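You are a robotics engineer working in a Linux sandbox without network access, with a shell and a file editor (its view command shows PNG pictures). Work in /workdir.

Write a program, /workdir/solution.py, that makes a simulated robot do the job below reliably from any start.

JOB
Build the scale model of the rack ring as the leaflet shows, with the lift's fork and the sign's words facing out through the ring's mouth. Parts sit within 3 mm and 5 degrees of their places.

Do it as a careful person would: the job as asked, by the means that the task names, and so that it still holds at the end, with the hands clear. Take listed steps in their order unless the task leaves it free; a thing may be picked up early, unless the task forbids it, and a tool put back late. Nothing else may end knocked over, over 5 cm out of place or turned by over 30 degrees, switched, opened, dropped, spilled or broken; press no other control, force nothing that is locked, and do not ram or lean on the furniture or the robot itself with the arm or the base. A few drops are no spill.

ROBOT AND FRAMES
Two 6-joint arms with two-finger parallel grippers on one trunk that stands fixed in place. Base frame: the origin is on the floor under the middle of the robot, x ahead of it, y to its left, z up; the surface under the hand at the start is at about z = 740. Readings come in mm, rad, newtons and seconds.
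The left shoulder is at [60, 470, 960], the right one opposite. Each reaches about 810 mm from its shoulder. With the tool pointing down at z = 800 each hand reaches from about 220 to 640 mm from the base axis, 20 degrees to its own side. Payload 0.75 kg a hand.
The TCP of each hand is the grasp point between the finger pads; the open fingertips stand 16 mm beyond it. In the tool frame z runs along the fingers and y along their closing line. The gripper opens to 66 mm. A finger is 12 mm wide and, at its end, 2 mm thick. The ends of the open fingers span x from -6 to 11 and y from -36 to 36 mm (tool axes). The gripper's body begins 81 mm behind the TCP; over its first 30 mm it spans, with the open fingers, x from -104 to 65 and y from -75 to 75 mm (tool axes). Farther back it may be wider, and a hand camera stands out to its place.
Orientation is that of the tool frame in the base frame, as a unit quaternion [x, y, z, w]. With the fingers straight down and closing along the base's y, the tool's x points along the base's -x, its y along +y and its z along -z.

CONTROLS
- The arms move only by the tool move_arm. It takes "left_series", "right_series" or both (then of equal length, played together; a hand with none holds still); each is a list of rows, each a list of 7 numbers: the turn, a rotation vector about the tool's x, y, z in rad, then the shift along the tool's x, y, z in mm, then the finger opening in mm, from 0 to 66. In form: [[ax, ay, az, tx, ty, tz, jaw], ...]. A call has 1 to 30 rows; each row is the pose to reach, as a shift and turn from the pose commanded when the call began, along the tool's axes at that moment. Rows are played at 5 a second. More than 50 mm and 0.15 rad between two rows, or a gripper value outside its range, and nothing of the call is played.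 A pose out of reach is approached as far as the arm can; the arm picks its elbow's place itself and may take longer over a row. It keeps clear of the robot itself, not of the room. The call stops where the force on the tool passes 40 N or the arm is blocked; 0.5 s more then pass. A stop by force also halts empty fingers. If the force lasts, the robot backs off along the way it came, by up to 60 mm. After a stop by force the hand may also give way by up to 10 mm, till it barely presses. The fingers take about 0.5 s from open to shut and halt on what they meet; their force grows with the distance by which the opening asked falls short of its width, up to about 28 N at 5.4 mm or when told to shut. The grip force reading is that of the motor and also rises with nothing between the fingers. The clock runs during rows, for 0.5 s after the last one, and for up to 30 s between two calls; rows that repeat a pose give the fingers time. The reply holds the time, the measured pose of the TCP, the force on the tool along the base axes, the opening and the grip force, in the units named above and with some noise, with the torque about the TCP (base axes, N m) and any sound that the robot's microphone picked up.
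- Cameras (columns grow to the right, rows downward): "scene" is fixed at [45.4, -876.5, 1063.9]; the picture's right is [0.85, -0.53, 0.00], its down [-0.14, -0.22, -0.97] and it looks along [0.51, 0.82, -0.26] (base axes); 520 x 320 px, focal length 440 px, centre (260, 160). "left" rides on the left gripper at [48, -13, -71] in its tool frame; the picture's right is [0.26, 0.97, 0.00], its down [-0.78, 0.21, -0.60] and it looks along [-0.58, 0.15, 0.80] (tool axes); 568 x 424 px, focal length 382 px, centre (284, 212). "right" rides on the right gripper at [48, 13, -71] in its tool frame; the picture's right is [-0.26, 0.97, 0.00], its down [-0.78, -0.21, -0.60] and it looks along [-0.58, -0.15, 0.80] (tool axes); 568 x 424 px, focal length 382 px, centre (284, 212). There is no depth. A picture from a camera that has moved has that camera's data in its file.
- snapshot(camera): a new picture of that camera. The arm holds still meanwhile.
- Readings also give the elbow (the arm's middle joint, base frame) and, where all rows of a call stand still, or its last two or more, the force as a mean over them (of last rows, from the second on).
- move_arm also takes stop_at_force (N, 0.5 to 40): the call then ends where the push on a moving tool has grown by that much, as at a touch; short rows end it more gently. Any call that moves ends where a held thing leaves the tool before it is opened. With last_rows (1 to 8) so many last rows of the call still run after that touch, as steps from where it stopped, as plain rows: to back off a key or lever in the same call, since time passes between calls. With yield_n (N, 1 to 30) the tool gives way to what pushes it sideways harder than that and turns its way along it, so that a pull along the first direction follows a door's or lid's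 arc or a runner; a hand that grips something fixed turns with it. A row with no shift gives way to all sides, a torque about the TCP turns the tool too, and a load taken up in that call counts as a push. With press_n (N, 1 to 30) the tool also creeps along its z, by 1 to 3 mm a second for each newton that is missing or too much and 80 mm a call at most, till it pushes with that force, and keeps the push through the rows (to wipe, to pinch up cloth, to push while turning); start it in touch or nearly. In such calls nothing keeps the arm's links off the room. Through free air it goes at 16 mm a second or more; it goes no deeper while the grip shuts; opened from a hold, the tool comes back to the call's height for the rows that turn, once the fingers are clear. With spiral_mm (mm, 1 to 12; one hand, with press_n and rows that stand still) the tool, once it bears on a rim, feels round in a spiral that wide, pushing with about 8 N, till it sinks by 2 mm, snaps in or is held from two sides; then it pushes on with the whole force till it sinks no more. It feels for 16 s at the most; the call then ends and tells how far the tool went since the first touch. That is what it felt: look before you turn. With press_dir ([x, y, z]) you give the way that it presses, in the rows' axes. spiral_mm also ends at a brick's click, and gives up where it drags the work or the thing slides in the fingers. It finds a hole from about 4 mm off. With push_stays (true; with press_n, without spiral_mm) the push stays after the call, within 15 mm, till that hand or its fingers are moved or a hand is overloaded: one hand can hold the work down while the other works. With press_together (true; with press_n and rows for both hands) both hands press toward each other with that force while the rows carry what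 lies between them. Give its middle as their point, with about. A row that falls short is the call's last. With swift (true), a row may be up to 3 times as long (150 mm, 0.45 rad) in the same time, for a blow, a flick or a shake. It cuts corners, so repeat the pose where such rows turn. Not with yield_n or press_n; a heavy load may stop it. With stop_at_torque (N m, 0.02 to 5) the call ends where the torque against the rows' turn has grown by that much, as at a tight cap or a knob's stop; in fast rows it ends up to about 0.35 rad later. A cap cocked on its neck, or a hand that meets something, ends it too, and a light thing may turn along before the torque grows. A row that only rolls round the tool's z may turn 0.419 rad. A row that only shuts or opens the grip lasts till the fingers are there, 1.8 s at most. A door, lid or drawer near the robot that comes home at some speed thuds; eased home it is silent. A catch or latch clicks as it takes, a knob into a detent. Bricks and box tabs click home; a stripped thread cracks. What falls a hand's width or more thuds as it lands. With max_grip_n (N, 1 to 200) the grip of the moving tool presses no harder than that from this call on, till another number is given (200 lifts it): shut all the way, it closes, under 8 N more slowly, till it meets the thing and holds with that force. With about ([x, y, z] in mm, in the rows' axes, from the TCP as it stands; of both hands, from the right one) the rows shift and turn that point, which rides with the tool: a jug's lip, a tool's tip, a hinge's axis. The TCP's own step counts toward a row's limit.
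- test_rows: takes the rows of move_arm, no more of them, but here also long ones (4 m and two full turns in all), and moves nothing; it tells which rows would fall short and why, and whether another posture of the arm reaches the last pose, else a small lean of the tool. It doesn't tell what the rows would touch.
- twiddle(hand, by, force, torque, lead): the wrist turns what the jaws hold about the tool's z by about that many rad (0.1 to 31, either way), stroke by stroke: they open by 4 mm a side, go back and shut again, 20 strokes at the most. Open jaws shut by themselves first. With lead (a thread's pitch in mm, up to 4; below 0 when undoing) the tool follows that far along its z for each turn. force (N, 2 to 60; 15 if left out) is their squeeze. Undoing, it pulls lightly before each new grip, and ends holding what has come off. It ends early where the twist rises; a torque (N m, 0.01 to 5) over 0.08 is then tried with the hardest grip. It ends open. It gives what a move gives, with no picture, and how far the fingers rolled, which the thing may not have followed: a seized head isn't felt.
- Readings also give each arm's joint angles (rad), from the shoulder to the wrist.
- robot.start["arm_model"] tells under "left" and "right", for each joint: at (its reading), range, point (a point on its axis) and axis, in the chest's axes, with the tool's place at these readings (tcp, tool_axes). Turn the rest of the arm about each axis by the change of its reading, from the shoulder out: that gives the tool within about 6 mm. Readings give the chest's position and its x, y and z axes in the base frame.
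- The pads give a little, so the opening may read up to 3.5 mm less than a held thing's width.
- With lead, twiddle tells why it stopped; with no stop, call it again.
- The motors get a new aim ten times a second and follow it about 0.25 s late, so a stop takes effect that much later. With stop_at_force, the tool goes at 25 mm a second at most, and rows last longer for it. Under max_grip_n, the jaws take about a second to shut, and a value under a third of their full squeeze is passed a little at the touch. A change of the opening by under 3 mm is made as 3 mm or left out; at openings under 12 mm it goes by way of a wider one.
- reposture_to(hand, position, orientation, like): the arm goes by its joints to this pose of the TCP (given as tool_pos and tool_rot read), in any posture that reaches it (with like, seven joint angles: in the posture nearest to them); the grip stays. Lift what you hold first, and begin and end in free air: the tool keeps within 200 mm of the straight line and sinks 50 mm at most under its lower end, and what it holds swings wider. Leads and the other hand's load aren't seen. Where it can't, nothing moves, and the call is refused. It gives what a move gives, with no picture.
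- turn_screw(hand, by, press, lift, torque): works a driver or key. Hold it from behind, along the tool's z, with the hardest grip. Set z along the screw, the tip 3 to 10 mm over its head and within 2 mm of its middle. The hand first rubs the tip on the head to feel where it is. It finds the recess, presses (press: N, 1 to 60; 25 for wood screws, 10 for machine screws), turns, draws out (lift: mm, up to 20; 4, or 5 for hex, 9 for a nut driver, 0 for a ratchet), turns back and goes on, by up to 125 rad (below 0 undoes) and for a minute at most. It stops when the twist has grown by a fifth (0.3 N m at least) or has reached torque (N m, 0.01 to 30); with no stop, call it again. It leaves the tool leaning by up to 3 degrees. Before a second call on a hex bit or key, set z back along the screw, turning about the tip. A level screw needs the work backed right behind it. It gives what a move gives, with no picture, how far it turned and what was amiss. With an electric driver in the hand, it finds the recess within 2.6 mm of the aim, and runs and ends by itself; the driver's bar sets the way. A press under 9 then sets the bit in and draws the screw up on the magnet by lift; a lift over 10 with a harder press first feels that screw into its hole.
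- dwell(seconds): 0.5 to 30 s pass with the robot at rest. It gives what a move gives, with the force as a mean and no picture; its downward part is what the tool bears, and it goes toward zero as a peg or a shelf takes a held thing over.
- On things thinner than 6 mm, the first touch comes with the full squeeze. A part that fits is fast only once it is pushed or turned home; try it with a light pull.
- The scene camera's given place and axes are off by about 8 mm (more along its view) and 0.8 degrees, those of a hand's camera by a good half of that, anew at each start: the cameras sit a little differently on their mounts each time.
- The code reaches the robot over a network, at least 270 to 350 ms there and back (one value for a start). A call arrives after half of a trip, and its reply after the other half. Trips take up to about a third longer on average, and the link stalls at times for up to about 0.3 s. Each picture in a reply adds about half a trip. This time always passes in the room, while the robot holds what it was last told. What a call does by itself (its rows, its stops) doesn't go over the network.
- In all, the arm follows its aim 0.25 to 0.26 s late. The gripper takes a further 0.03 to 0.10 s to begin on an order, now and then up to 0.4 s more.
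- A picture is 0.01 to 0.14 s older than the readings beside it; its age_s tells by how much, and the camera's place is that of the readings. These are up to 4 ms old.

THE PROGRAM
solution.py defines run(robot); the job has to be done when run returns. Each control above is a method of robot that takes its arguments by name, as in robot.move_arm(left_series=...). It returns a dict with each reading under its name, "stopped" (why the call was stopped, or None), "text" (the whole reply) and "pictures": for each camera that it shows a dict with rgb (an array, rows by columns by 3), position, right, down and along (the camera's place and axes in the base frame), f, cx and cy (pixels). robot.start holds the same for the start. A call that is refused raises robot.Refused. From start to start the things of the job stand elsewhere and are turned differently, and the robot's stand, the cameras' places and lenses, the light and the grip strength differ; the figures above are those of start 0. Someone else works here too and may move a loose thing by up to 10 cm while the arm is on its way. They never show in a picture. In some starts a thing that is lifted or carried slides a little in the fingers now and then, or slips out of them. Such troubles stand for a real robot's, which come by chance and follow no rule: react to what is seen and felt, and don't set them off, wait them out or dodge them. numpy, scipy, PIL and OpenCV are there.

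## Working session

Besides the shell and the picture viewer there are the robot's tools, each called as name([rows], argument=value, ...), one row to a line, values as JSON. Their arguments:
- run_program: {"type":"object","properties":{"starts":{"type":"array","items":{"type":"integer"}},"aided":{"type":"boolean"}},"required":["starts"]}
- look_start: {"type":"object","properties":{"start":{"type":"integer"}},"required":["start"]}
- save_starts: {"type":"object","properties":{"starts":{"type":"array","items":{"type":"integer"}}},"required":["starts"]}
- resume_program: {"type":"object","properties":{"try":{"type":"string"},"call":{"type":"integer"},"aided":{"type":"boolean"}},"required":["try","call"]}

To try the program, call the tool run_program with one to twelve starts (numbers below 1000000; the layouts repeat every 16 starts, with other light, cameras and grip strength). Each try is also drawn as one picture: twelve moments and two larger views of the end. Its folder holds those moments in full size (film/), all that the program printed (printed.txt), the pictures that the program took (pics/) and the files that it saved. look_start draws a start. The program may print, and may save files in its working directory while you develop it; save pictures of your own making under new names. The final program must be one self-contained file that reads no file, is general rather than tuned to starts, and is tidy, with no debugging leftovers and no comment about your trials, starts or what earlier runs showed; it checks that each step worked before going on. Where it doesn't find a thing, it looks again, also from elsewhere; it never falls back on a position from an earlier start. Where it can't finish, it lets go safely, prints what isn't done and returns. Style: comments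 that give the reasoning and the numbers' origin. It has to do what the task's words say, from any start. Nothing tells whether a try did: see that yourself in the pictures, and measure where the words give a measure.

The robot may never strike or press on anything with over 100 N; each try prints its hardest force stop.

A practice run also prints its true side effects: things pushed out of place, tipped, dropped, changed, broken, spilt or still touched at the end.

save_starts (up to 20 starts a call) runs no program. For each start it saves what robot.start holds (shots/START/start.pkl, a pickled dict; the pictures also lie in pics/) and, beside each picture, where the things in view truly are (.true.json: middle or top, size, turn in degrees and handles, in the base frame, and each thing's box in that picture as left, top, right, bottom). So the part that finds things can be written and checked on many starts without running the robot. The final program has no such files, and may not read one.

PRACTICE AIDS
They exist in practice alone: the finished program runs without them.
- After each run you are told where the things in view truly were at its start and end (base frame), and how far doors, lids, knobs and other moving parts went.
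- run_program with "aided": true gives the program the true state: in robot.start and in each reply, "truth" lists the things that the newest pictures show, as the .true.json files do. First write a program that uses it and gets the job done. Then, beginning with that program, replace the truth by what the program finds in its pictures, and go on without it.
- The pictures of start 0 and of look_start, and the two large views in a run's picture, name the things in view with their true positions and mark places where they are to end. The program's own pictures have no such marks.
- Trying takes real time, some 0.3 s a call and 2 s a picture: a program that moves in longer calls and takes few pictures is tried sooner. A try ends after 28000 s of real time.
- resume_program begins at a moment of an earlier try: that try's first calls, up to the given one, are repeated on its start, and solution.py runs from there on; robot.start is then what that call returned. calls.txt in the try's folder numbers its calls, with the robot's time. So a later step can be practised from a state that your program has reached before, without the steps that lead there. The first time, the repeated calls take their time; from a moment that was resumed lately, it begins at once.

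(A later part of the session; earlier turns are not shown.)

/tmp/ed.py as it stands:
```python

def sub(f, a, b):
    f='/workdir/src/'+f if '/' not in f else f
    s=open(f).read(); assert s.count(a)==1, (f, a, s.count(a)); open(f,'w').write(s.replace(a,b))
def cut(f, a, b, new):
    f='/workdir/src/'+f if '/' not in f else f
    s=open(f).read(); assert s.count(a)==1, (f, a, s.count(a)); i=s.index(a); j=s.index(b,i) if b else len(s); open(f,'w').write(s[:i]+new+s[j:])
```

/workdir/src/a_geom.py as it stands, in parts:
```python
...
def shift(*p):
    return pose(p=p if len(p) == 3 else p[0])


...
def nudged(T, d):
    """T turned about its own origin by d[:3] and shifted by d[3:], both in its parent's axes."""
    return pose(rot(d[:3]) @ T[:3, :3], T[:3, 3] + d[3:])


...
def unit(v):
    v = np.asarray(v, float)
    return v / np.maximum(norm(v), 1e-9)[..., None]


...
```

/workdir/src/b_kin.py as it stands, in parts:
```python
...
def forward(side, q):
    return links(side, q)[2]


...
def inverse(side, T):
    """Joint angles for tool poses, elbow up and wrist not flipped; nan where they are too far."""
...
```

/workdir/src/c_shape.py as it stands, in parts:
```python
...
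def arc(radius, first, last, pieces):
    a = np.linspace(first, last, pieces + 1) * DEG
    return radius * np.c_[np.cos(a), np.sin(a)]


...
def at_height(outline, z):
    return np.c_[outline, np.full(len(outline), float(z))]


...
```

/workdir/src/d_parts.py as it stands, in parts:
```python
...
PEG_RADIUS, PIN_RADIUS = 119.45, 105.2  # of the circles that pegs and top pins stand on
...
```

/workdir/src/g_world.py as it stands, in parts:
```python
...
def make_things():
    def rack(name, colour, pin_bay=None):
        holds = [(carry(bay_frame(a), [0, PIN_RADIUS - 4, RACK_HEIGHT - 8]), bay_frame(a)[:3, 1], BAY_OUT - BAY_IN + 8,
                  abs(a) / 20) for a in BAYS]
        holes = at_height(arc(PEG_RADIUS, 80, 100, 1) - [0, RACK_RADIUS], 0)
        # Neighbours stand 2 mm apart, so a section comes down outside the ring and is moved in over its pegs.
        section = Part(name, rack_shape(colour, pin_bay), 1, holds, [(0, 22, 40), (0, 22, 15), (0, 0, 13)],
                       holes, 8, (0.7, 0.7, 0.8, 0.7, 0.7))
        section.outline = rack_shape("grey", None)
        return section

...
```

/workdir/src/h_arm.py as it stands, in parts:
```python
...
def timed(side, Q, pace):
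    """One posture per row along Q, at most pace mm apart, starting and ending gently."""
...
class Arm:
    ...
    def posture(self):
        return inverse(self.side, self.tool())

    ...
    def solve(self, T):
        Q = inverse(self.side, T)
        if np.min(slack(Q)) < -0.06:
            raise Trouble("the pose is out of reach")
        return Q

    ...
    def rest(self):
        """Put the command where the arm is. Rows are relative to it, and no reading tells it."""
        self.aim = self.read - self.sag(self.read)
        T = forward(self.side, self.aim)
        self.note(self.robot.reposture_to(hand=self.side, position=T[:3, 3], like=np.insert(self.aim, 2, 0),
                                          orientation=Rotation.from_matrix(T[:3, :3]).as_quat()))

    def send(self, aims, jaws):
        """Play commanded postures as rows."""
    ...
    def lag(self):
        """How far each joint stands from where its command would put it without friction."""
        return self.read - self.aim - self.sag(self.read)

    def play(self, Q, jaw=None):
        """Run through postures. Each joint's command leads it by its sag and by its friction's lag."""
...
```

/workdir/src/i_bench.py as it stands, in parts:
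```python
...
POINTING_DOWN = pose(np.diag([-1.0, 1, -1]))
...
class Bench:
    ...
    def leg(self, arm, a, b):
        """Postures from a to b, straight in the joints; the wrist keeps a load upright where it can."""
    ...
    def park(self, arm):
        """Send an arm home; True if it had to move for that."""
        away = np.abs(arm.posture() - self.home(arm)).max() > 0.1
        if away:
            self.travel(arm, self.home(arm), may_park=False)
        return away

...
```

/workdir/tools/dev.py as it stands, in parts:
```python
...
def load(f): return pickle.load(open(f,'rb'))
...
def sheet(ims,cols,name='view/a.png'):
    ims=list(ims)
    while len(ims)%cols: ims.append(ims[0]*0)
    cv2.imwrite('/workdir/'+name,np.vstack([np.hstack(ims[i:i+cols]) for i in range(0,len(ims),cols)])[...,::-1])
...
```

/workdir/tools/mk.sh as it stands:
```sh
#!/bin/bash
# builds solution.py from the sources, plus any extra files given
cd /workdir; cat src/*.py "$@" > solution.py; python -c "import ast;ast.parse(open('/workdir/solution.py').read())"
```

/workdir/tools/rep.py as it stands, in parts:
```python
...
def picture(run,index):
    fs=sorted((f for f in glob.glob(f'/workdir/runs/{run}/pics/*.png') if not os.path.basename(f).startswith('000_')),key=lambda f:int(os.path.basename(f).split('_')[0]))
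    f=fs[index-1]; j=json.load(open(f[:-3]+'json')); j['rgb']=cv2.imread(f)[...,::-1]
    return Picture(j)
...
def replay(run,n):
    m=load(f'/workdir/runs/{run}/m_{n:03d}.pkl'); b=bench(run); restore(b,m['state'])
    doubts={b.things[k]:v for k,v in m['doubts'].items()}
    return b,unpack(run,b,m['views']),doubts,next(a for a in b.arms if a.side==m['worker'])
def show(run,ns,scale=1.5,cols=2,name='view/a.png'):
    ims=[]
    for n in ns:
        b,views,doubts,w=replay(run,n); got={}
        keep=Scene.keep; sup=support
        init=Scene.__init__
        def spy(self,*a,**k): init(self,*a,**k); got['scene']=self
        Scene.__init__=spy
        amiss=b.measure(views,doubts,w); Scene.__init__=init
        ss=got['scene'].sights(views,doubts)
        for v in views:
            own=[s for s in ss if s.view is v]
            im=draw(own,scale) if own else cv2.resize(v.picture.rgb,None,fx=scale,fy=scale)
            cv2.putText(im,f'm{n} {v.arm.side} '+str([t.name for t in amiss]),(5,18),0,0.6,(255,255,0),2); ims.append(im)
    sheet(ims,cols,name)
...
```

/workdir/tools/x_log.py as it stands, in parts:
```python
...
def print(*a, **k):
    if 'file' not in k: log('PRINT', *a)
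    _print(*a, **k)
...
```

```bash
cd /workdir; awk '/ADVANCE right/,0' runs/021_start13/log.txt | cut -c1-230 | grep -v "glide miss" | head -110
```

```text
[533 807s] ======== ADVANCE right
[533 807s] PICK plain rack section 1 left cost 5.1 lean 8 at [412.34 267.8  740.27] spot [340. -20. 752.]
[534 818s]   travel left to [413.02 273.8  905.61] miss [ 0.25  0.38  0.38 -0.69  0.94 -1.17] width 44.2
[536 820s] m40  plain ra 152/0.83 [ 0.1  -0.03  0.02 -0.32  0.85  0.15]
[539 823s] m41  plain ra 154/0.83 [-0.1   0.01 -0.03  0.01 -0.54  0.11]
[543 828s]   home_in depth 0 True creeps 3 off [ 0.41 -0.24  0.15] [-0.47  0.11 -0.05]
[544 831s]   grip [38.4 32.4 26.4  0.   0. ] width 30.4 force 25.8 moved [ 0.01  0.04 -0.01 -0.11  0.01  0.03]
[547 834s] m42  plain ra 143/0.81 [-0.05 -0.11  0.03 -0.3   0.35 -0.22]
[547 834s] SET DOWN plain rack section 1 [380.  20. 752.]
[548 839s]   travel right to [ 329.61 -399.83 1011.94] miss [ 0.04 -0.42  0.04 -0.39 -0.33  1.94] width 65.9
[549 842s]   travel left to [377.46  18.25 910.72] miss [-0.14 -0.09 -0.07 -0.51  0.64  1.55] width 30.4
[551 844s] m43  plain ra 144/0.82 [-0.11 -0.08  0.03  0.2  -0.1   0.16]
[553 847s]    slide [-0.92  0.86 -5.  ] -> [-1.69  1.47 -8.04] F [1.4, -0.4, 1.4] z 753.5
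[554 848s]    slide [ 0.43 -0.4  -2.  ] -> [ 0.06 -0.54 -0.31] F [-1.2, 0.5, 1.2] z 753.2
[555 849s]    slide [ 0.13  0.01 -2.  ] -> [ 0.1   0.01 -0.37] F [-0.7, 2.0, 3.0] z 752.8
[556 851s]    slide [ 0.03  0.   -2.  ] -> [ 0.01 -0.09 -0.21] F [-0.7, 1.5, 6.9] z 752.6
[556 851s]   lowered to 0.6487301381488351
[557 853s]   grip [29.4 35.4 44.4 44.4] width 44.8 force 0.0 moved [-0.16 -0.1   0.01  0.22 -0.52  0.7 ]
[558 855s] ======== ADVANCE right
[558 855s] PICK plain rack section 1 right cost 0.0 lean 8 at [379.47  19.88 752.  ] spot None
[559 860s]   travel left to [ 331.53  399.5  1011.54] miss [ 0.04 -0.63  0.04  1.53  0.    1.54] width 44.8
[560 864s]   travel right to [374.15  16.81 918.6 ] miss [-0.25  0.17  0.22 -1.12 -0.06  0.09] width 44.2
[562 866s] m44  plain ra 147/0.80 [ 0.01  0.1  -0.08 -1.72 -0.14  0.21]
[565 870s] m45  plain ra 150/0.81 [-0.01 -0.08  0.05  0.26 -0.06  0.24]
[569 875s]   home_in depth 0 True creeps 3 off [ 0.47 -0.6  -0.21] [ 1.02  1.68 -2.57]
[570 877s]   grip [38.4 32.4 26.4  0.   0. ] width 29.8 force 25.8 moved [-0.03  0.38 -0.08 -1.16 -0.01  0.16]
[573 880s] m46  plain ra 140/0.83 [-0.04 -0.    0.11 -0.18 -0.14  0.01]
[573 880s] INSERT plain rack section 1 right
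[574 888s]   travel right to [ 503.86 -129.08  900.95] miss [ 0.02  0.14  0.08  0.61 -1.16 -0.41] width 29.8
[576 889s] m47  plain ra 138/0.84 [-0.18 -0.05  0.21  0.07 -0.35  0.14]
[577 896s]   travel left to [460.48  41.47 858.77] miss [-0.23  0.16  0.11 -0.4  -0.59 -0.25] width 65.9
[583 901s] m48  board 279/0.82 83/0.88 [ 0.06 -0.13  0.05 -0.8   0.44  0.08] | plain ra 142/0.65 138/0.83 [-0.24 -0.14  0.17  0.27 -0.43  0.08]
[588 929s] PRINT right: the pose is out of reach
[588 929s] ======== ADVANCE right
[588 929s] INSERT plain rack section 1 right
[590 938s]   travel right to [ 502.16 -127.67  901.54] miss [-0.17 -0.1   0.13 -0.06 -0.05  0.3 ] width 29.4
[592 939s] m49  plain ra 137/0.82 [-0.38 -0.52  0.36  1.04 -0.68  0.12]
[593 946s]   travel left to [541.64  20.81 841.74] miss [-0.09  0.03 -0.03  0.54  0.34  1.96] width 65.9
[599 951s] m50  board 313/0.84 88/0.88 [ 0.03  0.08 -0.01  0.11  0.02  0.25] | plain ra 93/0.63 137/0.82 [-0.07 -0.16  0.05  0.33 -0.13 -0.  ]
[608 982s] m51  board 276/0.77 35/0.80 [ 0.01 -0.19  0.08  1.06 -0.08  0.12] | plain ra 164/0.64 138/0.80 [ 0.31  0.38  0.03 -0.65  0.54  0.14]
[613 988s]   home_in depth -3 True creeps 5 off [0.48 0.19 0.08] [0.42 0.04 0.81]
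[617 991s] m52  board 271/0.56 30/0.78 [ 0.02 -0.06 -0.08  0.48  0.51  0.13] | plain ra 164/0.61 138/0.79 [ 0.09  0.09 -0.05 -0.13  0.17  0.04]
[697 1076s]   home_in depth 2.5 False creeps 80 off [-0.07 -1.18  0.01] [4.97 0.31 4.72]
[702 1080s] m53  board 283/0.46 29/0.65 [-0.39 -0.06  0.1   0.12 -0.38 -0.47] | plain ra 156/0.56 137/0.80 [ 0.85  0.89 -0.21 -1.54  1.53  0.28]
[711 1090s]   home_in depth -3 True creeps 9 off [ 0.05 -0.22 -0.08] [ 0.48  0.08 -0.11]
[715 1093s] m54  board 275/0.57 40/0.77 [ 0.32  0.09 -0.05 -0.42  0.06  0.66] | plain ra 162/0.59 137/0.82 [ 0.09  0.2   0.01 -0.41  0.14 -0.08]
[728 1108s]   home_in depth 2.5 True creeps 13 off [-0.39  0.87 -0.06] [-5.26 -1.77 -4.38]
[729 1109s]    slide [ 3.62  3.52 -3.62] -> [ 1.61  1.   -2.85] F [-9.7, -8.3, 0.8] z 753.7
[730 1110s]    slide [ 0.  0. -2.] -> [ 0.79  0.36 -0.47] F [-8.5, -6.3, 0.8] z 753.2
[731 1111s]    slide [ 2.27  3.11 -2.  ] -> [ 2.11  1.54 -0.41] F [-11.7, -8.7, 4.3] z 752.8
[732 1112s]    slide [ 0.  0. -2.] -> [ 0.2   0.19 -0.07] F [-7.4, -6.2, 6.8] z 752.7
[732 1112s]   lowered to -0.24296197973819744
[733 1114s]   grip [29.4 35.4 44.4 44.4] width 44.2 force 0.0 moved [ 0.1  -0.03  0.03  0.34  0.88 -2.49]
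[733 1114s] PRINT right: the pose is out of reach
[733 1114s] ======== ADVANCE back
[733 1114s] PICK plain rack section 2 left cost 2.0 lean 38 at [553.48 225.44 740.11] spot None
[734 1119s]   travel left to [491.34 178.59 891.41] miss [ 0.24  0.01 -0.04 -0.25 -0.43 -1.34] width 44.8
[736 1120s] m55  plain ra 136/0.82 [ 0.18  0.02 -0.17 -0.73  0.83  0.26]
[739 1123s] m56  plain ra 167/0.81 [-0.03 -0.05  0.13  0.26  0.01  0.1 ]
[746 1132s]   home_in depth 0 True creeps 6 off [ 0.26 -0.04  0.29] [ 0.18 -0.24  0.3 ]
[747 1134s]   grip [38.4 32.4 26.4  0.   0. ] width 23.4 force 25.8 moved [-0.09 -0.03 -0.05  0.16 -0.31 -0.1 ]
[750 1138s] m57  plain ra 112/0.84 [ 0.17 -0.18  2.19  2.48 -1.47 -0.46]
[750 1138s] INSERT plain rack section 2 back
[750 1138s] PRINT back: no clear way for the right arm
[750 1138s] ======== ADVANCE back
[750 1138s] INSERT plain rack section 2 back
[753 1167s]   travel right to [ 330.01 -399.2  1011.58] miss [ 0.33 -0.54 -0.08  0.01  0.3   1.58] width 44.2
[755 1183s]   travel left to [571.62  19.57 903.02] miss [ 0.25 -0.29 -0.15  0.9   0.15  0.58] width 23.4
[757 1184s] m58  plain ra 114/0.85 [ 0.31  0.01 -0.41 -0.26  0.67 -0.14]
[758 1191s]   travel right to [ 629.02 -141.15  884.72] miss [-0.17 -0.19 -0.15  0.93 -0.95  0.71] width 65.9
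[764 1196s] m59  board 163/0.80 210/0.86 [-0.18  0.18 -0.07 -0.83 -0.42 -0.48] | plain ra 273/0.73 118/0.83 [ 0.25  0.07 -0.17 -0.19  0.48  0.01]
[765 1199s] PRINT back: the pose is out of reach
[765 1199s] ======== ADVANCE back
[765 1199s] INSERT plain rack section 2 back
[766 1200s]   travel left to [570.31  18.93 896.44] miss [ 0.14  0.25 -0.16  0.03 -0.3  -4.72] width 23.4
[768 1201s] m60  plain ra 114/0.85 [-0.28 -0.07  0.04  0.1  -0.56 -0.13]
[769 1205s]   travel right to [ 628.   -171.42  874.49] miss [-0.31  0.35 -0.45  0.39 -1.2  -3.01] width 65.9
[775 1210s] m61  board 192/0.77 221/0.86 [ 0.14 -0.03  0.02 -0.24 -0.23 -0.13] | plain ra 208/0.75 114/0.85 [ 0.42  0.04 -0.14 -0.12  0.84  0.11]
[776 1212s] PRINT back: the pose is out of reach
[776 1212s] ======== ADVANCE back
[776 1212s] INSERT plain rack section 2 back
[777 1213s]   travel left to [569.87  18.65 897.89] miss [ 0.11  0.18 -0.05 -0.06 -0.01 -3.19] width 23.4
[779 1215s] m62  plain ra 117/0.84 [-0.19 -0.04  0.03  0.05 -0.39 -0.12]
[780 1219s]   travel right to [ 625.81 -116.36  937.78] miss [ 0.02  0.04 -0.02 -0.41  0.89 -3.22] width 65.9
[786 1224s] m63  board 215/0.79 221/0.86 [ 0.03  0.01 -0.04  0.1   0.26  0.08] | plain ra 212/0.78 115/0.85 [ 0.23 -0.01 -0.04 -0.01  0.44 -0.02]
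[787 1226s] PRINT back: the pose is out of reach
[787 1226s] ======== ADVANCE back
[787 1226s] INSERT plain rack section 2 back
[788 1227s]   travel left to [570.53  18.6  902.12] miss [-0.24 -0.13 -0.    0.41 -0.19  0.84] width 23.4
[790 1228s] m64  plain ra 115/0.84 [ 0.01  0.01 -0.04 -0.03  0.02  0.01]
[791 1232s]   travel right to [ 620.68 -107.51  931.37] miss [-0.27 -0.1  -0.01 -0.55 -0.71  1.37] width 65.9
[797 1237s] m65  board 173/0.83 218/0.87 [-0.1  -0.04  0.01  0.13 -0.32  0.12] | plain ra 256/0.78 114/0.84 [ 0.1  -0.03 -0.04  0.02  0.17 -0.03]
[798 1239s] PRINT back: the pose is out of reach
[798 1239s] ======== ADVANCE back
[798 1239s] INSERT plain rack section 2 back
[799 1240s]   travel left to [568.32  19.86 895.35] miss [ 0.66  0.55 -0.19 -1.8   1.08 -6.01] width 23.4
[801 1242s] m66  plain ra 114/0.84 [-0.1   0.05 -0.04 -0.11 -0.15  0.05]
[803 1251s]   travel right to [416.58 -85.78 886.45] miss [-0.08  0.03  0.13 -0.28  1.38 -0.1 ] width 65.9
[809 1256s] m67  board 220/0.84 223/0.86 [ 0.15  0.2  -0.04 -0.09  0.59  0.01] | plain ra 242/0.65 118/0.83 [ 0.18 -0.01 -0.11 -0.07  0.31 -0.1 ]
[810 1258s] PRINT back: the pose is out of reach
[810 1258s] ======== ADVANCE back
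[810 1258s] INSERT plain rack section 2 back
[811 1259s]   travel left to [571.54  19.49 902.62] miss [-0.1  -0.04  0.16  0.95  0.64  1.59] width 23.4
[813 1260s] m68  plain ra 113/0.84 [-0.14  0.02 -0.   -0.04 -0.31 -0.1 ]
[814 1265s]   travel right to [395.87 -13.99 888.87] miss [ 0.32  0.01  0.06 -0.98  1.43  0.81] width 65.9
[820 1270s] m69  board 330/0.85 219/0.86 [ 0.01 -0.07 -0.    0.04 -0.27 -0.2 ] | plain ra 239/0.68 118/0.83 [ 0.18 -0.05 -0.06  0.06  0.37  0.04]
[821 1272s] PRINT back: the pose is out of reach
[821 1272s] ======== ADVANCE back
[821 1272s] INSERT plain rack section 2 back
[822 1273s]   travel left to [569.32  19.19 895.73] miss [ 0.4   0.49  0.06 -1.11  0.63 -5.28] width 23.4
```

```bash
cd /workdir; for s in 4 13; do echo == $s; awk '/ADVANCE pedestal/,/ADVANCE bin/' runs/021_start$s/log.txt | grep "home_in\|ADVANCE\|lowered\|PRINT\|AMISS" | cut -c1-200; done; export OMP_NUM_THREADS=1 OPENBLAS_NUM_THREADS=1; python - <<'EOF'
exec(open('/workdir/tools/rep.py').read())
ims=[]
for run,ns in (('021_start4',(37,38)),('021_start13',(41,42))):
    for n in ns:
        b,views,doubts,w=replay(run,n); ims.append(cv2.resize(views[0].picture.rgb,None,fx=1.2,fy=1.2))
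sheet(ims,2,'view/a.png')
EOF
```

```text
== 4
[88 209s] ======== ADVANCE pedestal
[100 248s]   home_in depth 0 True creeps 5 off [ 0.78  0.34 -0.26] [-0.26  0.67 -0.3 ]
[129 291s]   home_in depth -3 True creeps 16 off [-0.16  0.24  0.24] [-0.85  1.01  3.07]
[211 375s]   home_in depth 2.5 False creeps 80 off [-0.35  0.24  0.39] [-0.56 -0.25  1.86]
[233 398s]   home_in depth -3 True creeps 19 off [-0.24 -0.23  0.01] [-0.46  0.29  2.34]
[315 482s]   home_in depth 2.5 False creeps 80 off [-0.25 -0.34 -0.22] [-0.45  0.04  1.03]
[325 493s]   home_in depth -3 True creeps 7 off [ 0.11  0.24 -0.05] [-0.94  1.03  3.04]
[355 523s]   home_in depth 2.5 True creeps 28 off [-0.25  0.08  0.08] [-0.04 -0.13 -2.66]
[360 528s]   lowered to 0.2336338084204499
[364 534s] ======== ADVANCE mast
[377 554s]   home_in depth 0 True creeps 6 off [ 0.32 -0.31  0.05] [-0.58  0.48  0.05]
[399 585s]   home_in depth -3 True creeps 3 off [-0.13 -0.17 -0.28] [-0.18  0.02  1.55]
[425 612s]   home_in depth 2.5 True creeps 22 off [-0.55 -0.43 -0.26] [ 0.34 -0.87 -2.36]
[432 619s]   lowered to -0.3386315868179963
[438 626s] ======== ADVANCE fork
[447 640s]   home_in depth 0 True creeps 2 off [ 0.43 -0.4   0.23] [ 1.57  0.89 -0.06]
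[468 678s]   home_in depth -3 True creeps 1 off [-0.11 -0.13  0.65] [-0.57  0.18  3.09]
[493 704s]   home_in depth 2.5 True creeps 21 off [-0.7  -0.65  0.56] [ 0.77 -1.7  -3.93]
[506 717s]   lowered to 0.5589658361782313
[512 724s] ======== ADVANCE bin
== 13
[86 191s] ======== ADVANCE pedestal
[98 230s]   home_in depth 0 True creeps 5 off [ 0.57 -0.05 -0.05] [-0.31  1.23 -1.99]
[138 290s]   home_in depth -3 True creeps 20 off [-0.21  0.13 -0.11] [-0.99  0.73  3.37]
[164 318s]   home_in depth 2.5 True creeps 22 off [-0.15 -0.03 -0.05] [-0.21 -0.15 -2.96]
[168 322s]   lowered to 0.13252485571570105
[174 329s] ======== ADVANCE mast
[187 354s]   home_in depth 0 True creeps 5 off [0.02 0.13 0.16] [ 0.76 -0.66  0.4 ]
[212 393s]   home_in depth -3 True creeps 5 off [-0.19  0.16 -0.88] [-0.14  0.13  2.14]
[246 429s]   home_in depth 2.5 True creeps 30 off [-0.51 -0.19  0.14] [ 0.84 -1.19 -5.18]
[252 435s]   lowered to -0.12763729761525155
[258 442s] ======== ADVANCE fork
[273 464s]   home_in depth 0 True creeps 8 off [-0.01 -0.45 -0.01] [ 0.88  0.42 -0.3 ]
[308 519s]   home_in depth -3 True creeps 14 off [-0.06 -0.02 -0.13] [-0.37  0.28  1.92]
[318 530s]   home_in depth 2.5 True creeps 6 off [-0.44 -0.43 -0.21] [ 0.08 -0.29 -2.05]
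[331 543s]   lowered to 0.2436013662664891
[337 551s] ======== ADVANCE bin
```

View /workdir/view/a.png

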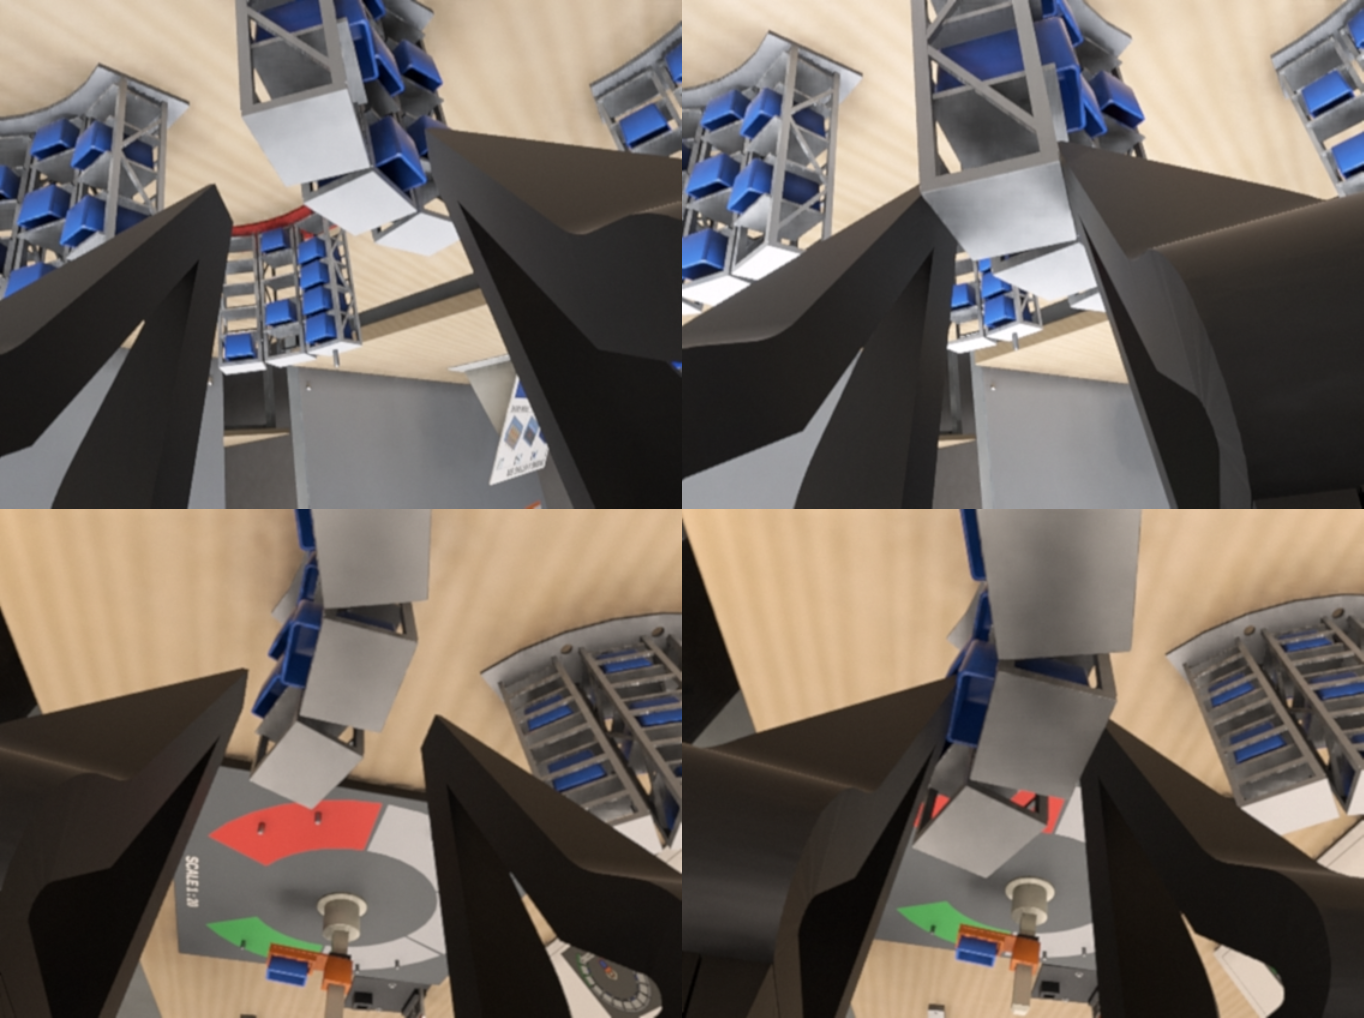

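```bash
cd /workdir; cat tools/x_jit.py; cat /tmp/t21.py; cat src/b_kin.py
```

```text
def run(robot):
    import pickle
    b = Bench(robot); arm = b.arms[1]; rec = []
    for a in b.arms: a.rest()
    b.park(b.arms[0])
    arm.play(timed(arm.side, b.leg(arm, arm.posture(), arm.solve(shift(430, -80, 890) @ POINTING_DOWN)), 30))
    def note(tag, d):
        r = robot.dwell(seconds=2); arm.note(r)
        rec.append((tag, d, arm.read.copy(), arm.lag(), arm.aim.copy(), {k: v for k, v in r.items() if k != 'pictures' and k != 'truth'}))
    def go(tag, d, rows=1, still=0):
        a0 = arm.aim
        arm.send([a0 + d * (k + 1) / rows for k in range(rows)] + [a0 + d] * still, arm.jaw)
        note(tag, d)
    def rep(tag, d):
        arm.aim = arm.aim + d
        T = forward(arm.side, arm.aim)
        robot.reposture_to(hand=arm.side, position=T[:3, 3], like=np.insert(arm.aim, 2, 0), orientation=Rotation.from_matrix(T[:3, :3]).as_quat())
        note(tag, d)
    E = np.eye(6)
    go('centre', arm.lag() * [1, 1, 1, 0, 0, 0], 5)
    for k in range(2): go('zero', np.zeros(6))
    for j in (1, 2):
        for s in (0.5, -1, 1, -1, 1, -0.5): go(f'in q{j+1}', E[j] * s * USUAL_LAG[j])
    for s in (1, -1):
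        for k in range(8): go(f'mv q3', E[2] * s * 0.002)
    for s in (1, -1):
        for k in range(8): go(f'w q5', E[4] * s * 0.0015)
    rep('rep centre', arm.lag() * [1, 1, 1, 0, 0, 0])
    for j in (1, 2):
        for s in (0.5, -1, 1, -1, 1, -0.5): rep(f'rep q{j+1}', E[j] * s * USUAL_LAG[j])
    for s in (1, -1):
        for k in range(8): rep(f'rep mv q3', E[2] * s * 0.002)
    for s in (1, -1):
        for k in range(8): rep(f'rep w q5', E[4] * s * 0.0015)
    pickle.dump(rec, open('rec.pkl', 'wb'))
exec(open('/workdir/tools/dev.py').read())
rec=pickle.load(open(sorted(glob.glob('runs/*_start4/rec.pkl'))[-1],'rb'))
L=np.array([b[3] for b in rec])*1e3
W=np.array([np.r_[b[5]['right_ft_torque'],b[5]['right_contact_force']] for b in rec])
J=jacobian('right',rec[5][2]); print(J)
tau=W[:,:3]@J[:3]+W[:,3:]@J[3:]/1000
print('std W',W.std(0),'std tau',tau.std(0), 'std lag', L.std(0))
A=np.c_[L,np.ones(len(L))]
for name,Yv in (('W',W),('tau',tau)):
    c=np.linalg.lstsq(A,Yv,rcond=None)[0]; print(name); print(c.T); print('resid',(Yv-A@c).std(0))
print(np.corrcoef(tau.T))
for b,t,w in list(zip(rec,tau,W))[:30]: print('%-8s'%b[0],t,w,(b[3]*1e3).round(0))
print(rec[3][5]['text'])
# ======================================================================================
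# Kinematics of the arms, for many postures at once (lengths as in robot.start["arm_model"])
# ======================================================================================

SHOULDER = {"left": np.array([60, 470, 960.0]), "right": np.array([60, -470, 960.0])}
SENSE = {"left": -1, "right": 1}  # the left arm counts its three roll joints the other way
UPPER_ARM, FOREARM, WRIST_TO_TCP = np.array([59.55, 0, 300]), 300.0, 199.7
FLANGE_TO_TOOL = np.array([[0, 0, 1], [0, 1, 0], [-1, 0, 0.0]])
# The joint ranges, drawn in so that sag and offsets never push a command past a limit. Elbow and
# wrist pitch also keep away from the stretched postures, where small tool moves need large turns.
LOW = np.array([-2.9, -1.6, 0.5, -2.85, 0.25, -2.88])
HIGH = np.array([2.9, 1.16, 2.7, 2.85, 2.03, 2.88])


def spin(axis, angle):
    R = np.zeros(np.shape(angle) + (3, 3))
    i, j = (axis + 1) % 3, (axis + 2) % 3
    R[..., axis, axis] = 1
    R[..., i, i] = R[..., j, j] = np.cos(angle)
    R[..., j, i] = np.sin(angle)
    R[..., i, j] = -R[..., j, i]
    return R


def links(side, q):
    """Each joint's axis, a point on it, and the tool's pose."""
    g, q = SENSE[side], np.asarray(q, float)
    base = spin(2, g * q[..., 0])
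    upper = base @ spin(1, q[..., 1])
    fore = upper @ spin(1, q[..., 2] - np.pi / 2)
    rolled = fore @ spin(0, g * q[..., 3])
    hand = rolled @ spin(1, q[..., 4]) @ spin(0, g * q[..., 5])
    elbow = SHOULDER[side] + upper @ UPPER_ARM
    wrist = elbow + FOREARM * fore[..., 0]
    shoulder = np.broadcast_to(SHOULDER[side], elbow.shape)
    axes = [g * base[..., 2], base[..., 1], base[..., 1], g * fore[..., 0], rolled[..., 1], g * hand[..., 0]]
    return (np.stack(axes, -2), np.stack([shoulder, shoulder, elbow, wrist, wrist, wrist], -2),
            pose(hand @ FLANGE_TO_TOOL, wrist + WRIST_TO_TCP * hand[..., 0]))


def forward(side, q):
    return links(side, q)[2]


def jacobian(side, q, point=(0, 0, 0)):
    """The tool's turn, and the shift of a point of it (as in nudged), per rad of each joint."""
    axes, points, T = links(side, q)
    return np.c_[axes, np.cross(axes, carry(T, point) - points)].T


def wrist_of(T):
    return T[..., :3, 3] - WRIST_TO_TCP * T[..., :3, 2]


def inverse(side, T):
    """Joint angles for tool poses, elbow up and wrist not flipped; nan where they are too far."""
    g, w = SENSE[side], wrist_of(T) - SHOULDER[side]
    upper, crook = norm(UPPER_ARM), np.arctan2(UPPER_ARM[0], UPPER_ARM[2])
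    bend = (norm(w) ** 2 - upper ** 2 - FOREARM ** 2) / (2 * upper * FOREARM)
    bend = np.arccos(np.where(np.abs(bend) <= 1, bend, np.nan))
    heading = np.arctan2(w[..., 1], w[..., 0])
    lean = np.arctan2(norm(w[..., :2]), w[..., 2]) - np.arctan2(FOREARM * np.sin(bend), upper + FOREARM * np.cos(bend))
    M = (spin(2, heading) @ spin(1, lean + bend - np.pi / 2)).swapaxes(-1, -2) @ T[..., :3, :3] @ FLANGE_TO_TOOL.T
    return np.stack([g * heading, lean - crook, bend + crook, g * np.arctan2(M[..., 1, 0], -M[..., 2, 0]),
                     np.arccos(M[..., 0, 0].clip(-1, 1)), g * np.arctan2(M[..., 0, 1], M[..., 0, 2])], -1)


def slack(q):
    """How far (rad) postures are from the nearest joint limit; negative beyond it."""
    return np.nan_to_num(np.minimum(q - LOW, HIGH - q).min(-1), nan=-1.0)


def joints_read(side, reply):
    """The joint angles, sharpened by the tool's and elbow's positions, which have finer digits."""
    coarse = np.array(reply[side + "_joint angles"])[[0, 1, 3, 4, 5, 6]]
    axes, points, T = links(side, coarse)
    read = pose(Rotation.from_quat(reply[side + "_tool_rot"]).as_matrix(), reply[side + "_tool_pos"])
    elbow = np.cross(axes, points[2] - points).T * [1, 1, 0, 0, 0, 0]
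    A = np.vstack([np.eye(6), jacobian(side, coarse), elbow])
    b = np.r_[np.zeros(6), gap(read, T), reply[side + "_elbow"] - points[2]]
    noise = np.repeat([4e-4, 4e-4, 8e-4, 0.1, 0.2], 3)
    return coarse + np.linalg.lstsq(A / noise[:, None], b / noise, rcond=None)[0]


def gravity(side, q):
    """The torque (N m) that the arm's own weight puts on each joint; masses as usual for such an arm."""
    axes, points, T = links(side, q)
    shoulder, elbow, wrist = points[1:4]
    weights = [(1, 7.8, 0.3 * shoulder + 0.7 * elbow), (2, 7.2, 0.4 * elbow + 0.6 * wrist),
               (4, 1.2, carry(T, [0, 0, -155])), (5, 5.9, carry(T, [-12, 0, -95]))]
    return sum((np.arange(6) <= last) * (np.cross(at - points, -Z * newtons) * axes).sum(1)
               for last, newtons, at in weights) / 1000
```

```bash
cd /workdir; export OMP_NUM_THREADS=1 OPENBLAS_NUM_THREADS=1; python - <<'EOF'
exec(open('/workdir/tools/dev.py').read())
rec=pickle.load(open('runs/020_start4/rec.pkl','rb'))
np.set_printoptions(precision=1,suppress=True,linewidth=200)
U=np.r_[[1e3]*3,1,1,1]
q0=rec[0][2]; a0=rec[0][4]; print(q0)
for a,b in list(zip(rec,rec[1:]))[:47]:
    print('%-7s'%b[0],'%5.1f'%(b[1].sum()*1e3),'q',(b[2]-q0)*1e3,'cmd',((b[4]-a0)*1e3)[[1,2,4]],'F',b[5]['right_contact_force'],b[5]['right_ft_torque'])
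print(rec[3][5]['text'])
EOF
```

```text
[0.8 0.7 1.  0.  1.4 0.8]
zero      0.0 q [ 0.1 -0.2 -0.2  0.   0.   0. ] cmd [0. 0. 0.] F [-1.7, -2.0, -0.8] [0.04, -0.01, 0.01]
zero      0.0 q [ 0.1  0.  -1.7 -0.3  0.3  0. ] cmd [0. 0. 0.] F [-1.3, -2.0, -0.5] [0.04, 0.01, 0.01]
in q2     5.8 q [-0.4 -0.1  5.1 -0.5 -9.8 -0.1] cmd [5.8 0.  0. ] F [3.2, 4.7, 0.8] [-0.03, 0.08, -0.02]
in q2   -11.5 q [-0.3 -1.4  5.1 -0.7 -4.8 -0. ] cmd [-5.7  0.   0. ] F [0.6, 1.1, -1.0] [-0.01, 0.04, -0.01]
in q2    11.5 q [-0.  -1.3  4.9 -2.4 -5.1  0.1] cmd [5.8 0.  0. ] F [-1.6, -0.9, -0.7] [0.07, -0.02, 0.01]
in q2   -11.5 q [ 0.2 -1.2  3.1 -3.1 -0.1  0.1] cmd [-5.7  0.   0. ] F [-0.5, -0.5, -1.1] [0.06, -0.06, -0.01]
in q2    11.5 q [-0.1 -1.3  2.  -5.1 -0.1  0.2] cmd [5.8 0.  0. ] F [-1.9, -2.7, -0.6] [0.06, 0.0, -0.02]
in q2    -5.8 q [ 0.1 -1.4  1.7 -2.1 -1.6  0.1] cmd [0. 0. 0.] F [0.5, -0.7, -1.0] [0.01, -0.01, -0.03]
in q3     3.8 q [ 0.3 -1.8  4.8 -2.  -6.8  0.1] cmd [0.  3.7 0. ] F [3.1, 4.5, -0.4] [-0.03, 0.07, -0.03]
in q3    -7.5 q [-0.1 -2.1  2.5 -2.5 -5.   0.1] cmd [ 0.  -3.8  0. ] F [-0.2, 1.2, -0.2] [-0.02, 0.07, -0.04]
in q3     7.5 q [-0.2 -1.6  2.6 -3.3 -4.9  0.1] cmd [0.  3.7 0. ] F [2.9, 2.8, -0.1] [-0.05, 0.02, 0.0]
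in q3    -7.5 q [-0.3 -2.1 -3.4 -3.6  6.   0.1] cmd [ 0.  -3.8  0. ] F [-4.9, -5.1, -0.9] [0.05, -0.01, -0.01]
in q3     7.5 q [ 0.1 -2.2  4.4 -5.3 -7.   0.2] cmd [0.  3.7 0. ] F [1.9, 1.8, 0.6] [0.06, -0.02, 0.02]
in q3    -3.8 q [-0.  -2.3  3.9 -5.1 -1.4  0.2] cmd [0. 0. 0.] F [-2.1, -1.7, -0.8] [0.06, -0.03, 0.01]
mv q3     2.0 q [-0.  -2.   2.9 -5.1 -2.8  0.2] cmd [0. 2. 0.] F [0.8, 0.7, 0.0] [-0.02, 0.05, 0.01]
mv q3     2.0 q [ 0.4 -2.4  4.3 -4.9 -4.9  0.3] cmd [0. 4. 0.] F [1.4, 0.8, 0.8] [-0.01, 0.07, 0.01]
mv q3     2.0 q [ 0.4 -2.9  6.  -5.2 -7.4  0.3] cmd [0. 6. 0.] F [3.1, 4.6, -0.7] [-0.01, 0.05, 0.01]
mv q3     2.0 q [-0.  -2.3  6.5 -3.2  4.   0.1] cmd [0. 8. 0.] F [-2.3, -2.8, -0.6] [0.0, -0.02, 0.0]
mv q3     2.0 q [-0.  -2.6  7.7 -3.2  1.2  0.1] cmd [ 0. 10.  0.] F [0.2, 0.2, 0.0] [-0.07, 0.0, -0.06]
mv q3     2.0 q [-0.  -2.5  9.2 -2.2 -1.3  0.1] cmd [ 0. 12.  0.] F [1.4, 3.8, 1.3] [-0.06, 0.0, 0.01]
mv q3     2.0 q [-0.1 -3.2 15.  -2.2 -5.7  0.1] cmd [ 0. 14.  0.] F [1.7, 2.4, 1.6] [-0.03, 0.01, -0.01]
mv q3     2.0 q [ -0.3  -3.4  22.3  -2.3 -12.    0. ] cmd [ 0. 16.  0.] F [0.2, 1.4, -0.9] [0.02, -0.05, 0.01]
mv q3    -2.0 q [ -0.3  -3.5  21.9  -2.3 -10.5   0. ] cmd [ 0. 14.  0.] F [0.9, 0.5, -0.1] [0.02, -0.04, 0.01]
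mv q3    -2.0 q [-0.5 -3.3 20.7 -2.3 -7.7 -0. ] cmd [ 0. 12.  0.] F [-0.6, -1.3, -0.8] [0.02, -0.06, -0.03]
mv q3    -2.0 q [-0.3 -3.2 18.6 -2.3 -5.   0. ] cmd [ 0. 10.  0.] F [-2.0, -2.7, -1.0] [0.04, -0.07, -0.03]
mv q3    -2.0 q [-0.4 -3.9 13.1 -2.5  2.1  0. ] cmd [0. 8. 0.] F [-3.5, -4.4, -0.8] [0.04, -0.05, 0.0]
mv q3    -2.0 q [ 0.  -3.5 11.6 -2.1  0.2  0.1] cmd [0. 6. 0.] F [-1.0, -2.5, -0.7] [-0.04, 0.06, 0.02]
mv q3    -2.0 q [-0.4 -3.   4.7 -2.3  5.9  0. ] cmd [0. 4. 0.] F [-3.7, -4.2, -1.0] [0.07, -0.01, -0.01]
mv q3    -2.0 q [-0.1 -3.   4.5 -2.2  3.7  0.1] cmd [0. 2. 0.] F [-2.5, -2.0, -0.1] [-0.02, 0.04, 0.03]
mv q3    -2.0 q [-0.3 -2.4  1.3 -3.1  3.6  0.1] cmd [0. 0. 0.] F [-4.0, -4.5, -1.7] [0.06, -0.06, -0.02]
w q5      1.5 q [-0.2 -1.9 -0.6 -3.3  3.8  0.1] cmd [0.  0.  1.5] F [-4.1, -3.2, -0.7] [0.04, -0.03, 0.02]
w q5      1.5 q [-0.3 -1.9 -0.8 -3.1  3.5  0.1] cmd [0. 0. 3.] F [1.1, -0.1, 0.6] [0.01, 0.06, 0.0]
w q5      1.5 q [-0.3 -1.8 -0.8 -3.1  3.4  0.1] cmd [0.  0.  4.5] F [0.8, 1.3, 0.8] [-0.02, 0.06, 0.0]
w q5      1.5 q [-0.3 -1.8 -0.8 -3.1  3.4  0.1] cmd [0. 0. 6.] F [1.0, 0.5, 1.2] [-0.02, 0.03, -0.02]
w q5      1.5 q [-0.  -2.5  2.3 -3.2 -0.5  0.1] cmd [0.  0.  7.5] F [3.7, 3.6, 1.4] [-0.02, 0.03, 0.0]
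w q5      1.5 q [ 0.  -2.8  3.3 -3.3 -1.   0.1] cmd [0. 0. 9.] F [2.7, 2.1, 1.2] [-0.01, 0.0, -0.01]
w q5      1.5 q [-0.3 -3.2  4.5 -3.1 -1.3  0.1] cmd [ 0.   0.  10.5] F [2.5, 1.9, 0.8] [0.0, 0.03, -0.03]
w q5      1.5 q [ 0.1 -3.9  1.2 -1.8  9.   0.1] cmd [ 0.  0. 12.] F [1.6, 1.9, -0.6] [-0.06, 0.08, 0.01]
w q5     -1.5 q [ 0.1 -3.9  1.2 -1.8  9.   0.1] cmd [ 0.   0.  10.5] F [-0.6, -0.7, -0.1] [0.02, 0.06, -0.02]
w q5     -1.5 q [ 0.1 -3.9  1.2 -1.8  9.   0.1] cmd [0. 0. 9.] F [-0.6, -0.5, 0.0] [-0.03, 0.06, -0.02]
w q5     -1.5 q [ 0.3 -3.5 -0.6 -2.  11.1  0.1] cmd [0.  0.  7.5] F [-3.9, -4.0, -0.4] [0.06, 0.02, -0.02]
w q5     -1.5 q [-0.  -2.6 -2.6 -2.2 10.7  0.1] cmd [0. 0. 6.] F [-2.6, -3.1, -1.7] [0.05, -0.01, 0.01]
w q5     -1.5 q [-0.1 -2.5 -2.8 -2.2  5.5  0.1] cmd [0.  0.  4.5] F [0.8, -0.2, 0.5] [-0.02, 0.1, 0.0]
w q5     -1.5 q [-0.3 -2.7 -2.3 -2.3  4.2  0. ] cmd [0. 0. 3.] F [-0.9, 0.7, 0.2] [-0.01, 0.08, -0.06]
w q5     -1.5 q [ 0.  -2.6 -2.2 -3.2  4.   0.1] cmd [0.  0.  1.5] F [1.6, 0.1, -0.5] [-0.04, 0.1, 0.0]
w q5     -1.5 q [ 0.  -2.6 -2.2 -3.2  4.   0.1] cmd [0. 0. 0.] F [-0.3, -0.6, 0.0] [-0.03, 0.07, 0.01]
rep centre  -5.4 q [ 0.3 -2.8 -2.8 -3.1  1.7  0.2] cmd [-2.2 -3.6  0. ] F [-1.2, -1.8, -1.1] [0.06, 0.0, -0.02]
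clock: 27.7
left_tool_pos: [329.3, 401.3, 1010.3]
left_tool_rot: [-0.001, 1.0, 0.001, 0.002]
left_contact_force: [2.0, -1.8, 0.6]
left_mean force: [1.85, -1.04, 0.09]
left_ft_torque: [0.01, 0.03, 0.03]
left_width: 66.0
left_finger_force: 0.2
left_joint angles: [0.251, -0.253, 0.0, 2.009, -0.002, 1.384, 0.251]
left_elbow: [43.0, 474.0, 1265.1]
right_tool_pos: [430.1, -76.5, 888.8]
right_tool_rot: [0.0, 1.0, 0.005, 0.002]
right_contact_force: [3.2, 4.7, 0.8]
right_mean force: [3.55, 3.54, 0.78]
right_ft_torque: [-0.03, 0.08, -0.02]
right_width: 66.0
right_finger_force: 0.1
right_joint angles: [0.815, 0.726, 0.0, 1.033, 0.005, 1.372, 0.813]
right_elbow: [227.1, -293.1, 1145.0]
chest position: [-0.0, 0.1, 960.0]
chest axes: [[1.0, 0.0, 0.0], [0.0, 1.0, 0.0], [0.0, 0.0, 1.0]]
```

```bash
cd /workdir; cat > /tmp/e2.py <<'EOF'
exec(open('/tmp/ed.py').read())
sub('g_world.py','holes = at_height(arc(PEG_RADIUS, 80, 100, 1)','holes = at_height(arc(PEG_RADIUS, 100, 80, 1)')
EOF
python /tmp/e2.py
cat > tools/x_jit.py <<'EOF'

def run(robot):
    import pickle
    b = Bench(robot); arm = b.arms[1]; rec = []
    for a in b.arms: a.rest()
    b.park(b.arms[0])
    arm.play(timed(arm.side, b.leg(arm, arm.posture(), arm.solve(shift(430, -80, 890) @ POINTING_DOWN)), 30))
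    def note(tag):
        rec.append((tag, arm.read.copy(), arm.lag(), arm.aim.copy()))
    def go(tag, *aims):
        arm.send(list(aims), arm.jaw); note(tag)
    def cart(d):
        return inverse(arm.side, nudged(forward(arm.side, arm.aim), np.array(d, float)))
    E = np.eye(6); r = unit([370, 390, 0]); t = np.cross(Z, r)
    def centre(): go('centre', arm.aim + arm.lag() * [1, 1, 1, 0, 0, 0])
    centre()
    for k in range(20): go('A q6', arm.aim + E[5] * 0.0015)
    for k in range(20): go('B pitch', cart([*(t * 0.0015), 0, 0, 0]))
    centre()
    for k in range(20): go('C radial', cart([0, 0, 0, *(r * 0.3)]))
    centre()
    for k in range(20): go('D q5 detour', arm.aim + E[5] * 0.03, arm.aim + E[4] * 0.0015)
    centre()
    for k in range(20): go('E q5', arm.aim - E[4] * 0.0015)
    centre()
    for k in range(16): go('G q1', arm.aim + E[0] * 0.0015)
    for k in range(10): go('H tiny', arm.aim + E[0] * 0.00002)
    for k in range(10): go('I q6 there and back', arm.aim + E[5] * 0.03, arm.aim)
    pickle.dump(rec, open('rec.pkl', 'wb'))
EOF
tools/mk.sh tools/x_jit.py
```

```text
(no output)
```

run_program(starts=[4], aided=true)

```text
start 4: the program ran to its end; ended at 163 s after 145 calls; force stops 0; side effects: none; picture: runs/022_start4/film.png
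truly, at the start (base frame, mm): model board middle [432.0, -91.0, 750.0], turned -84.0 degrees; red footed rack section middle [574.0, 293.0, 800.0], turned -20.0 degrees; rack section middle [291.0, 316.0, 794.0], turned 28.0 degrees; rack section middle [408.0, 160.0, 794.0], turned -95.0 degrees; rack section middle [561.0, 129.0, 794.0], turned -20.0 degrees; green footed rack section middle [574.0, -486.0, 800.0], turned -31.0 degrees; model pedestal middle [272.0, -334.0, 753.0], turned 11.0 degrees; model lift mast middle [457.0, -330.0, 788.0], turned -90.0 degrees; model lift fork middle [580.0, -370.0, 749.0], turned 43.0 degrees; model bin middle [302.0, -402.0, 748.0], turned -11.0 degrees; model tie beam middle [453.0, -522.0, 744.0], turned -70.0 degrees; model sign middle [519.0, -330.0, 760.0], turned -90.0 degrees
truly, at the end (base frame, mm): model board middle [432.0, -91.0, 750.0], turned -84.0 degrees; red footed rack section middle [574.0, 293.0, 800.0], turned -20.0 degrees; rack section middle [291.0, 316.0, 794.0], turned 28.0 degrees; rack section middle [408.0, 160.0, 794.0], turned -95.0 degrees; rack section middle [561.0, 129.0, 794.0], turned -20.0 degrees; green footed rack section middle [574.0, -486.0, 800.0], turned -31.0 degrees; model pedestal middle [272.0, -334.0, 753.0], turned 11.0 degrees; model lift mast middle [457.0, -330.0, 788.0], turned -90.0 degrees; model lift fork middle [580.0, -370.0, 749.0], turned 43.0 degrees; model bin middle [302.0, -402.0, 748.0], turned -11.0 degrees; model tie beam middle [453.0, -522.0, 744.0], turned -70.0 degrees; model sign middle [519.0, -330.0, 760.0], turned -90.0 degrees; leaflet middle [745.0, -151.0, 873.0], turned -94.0 degrees
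```

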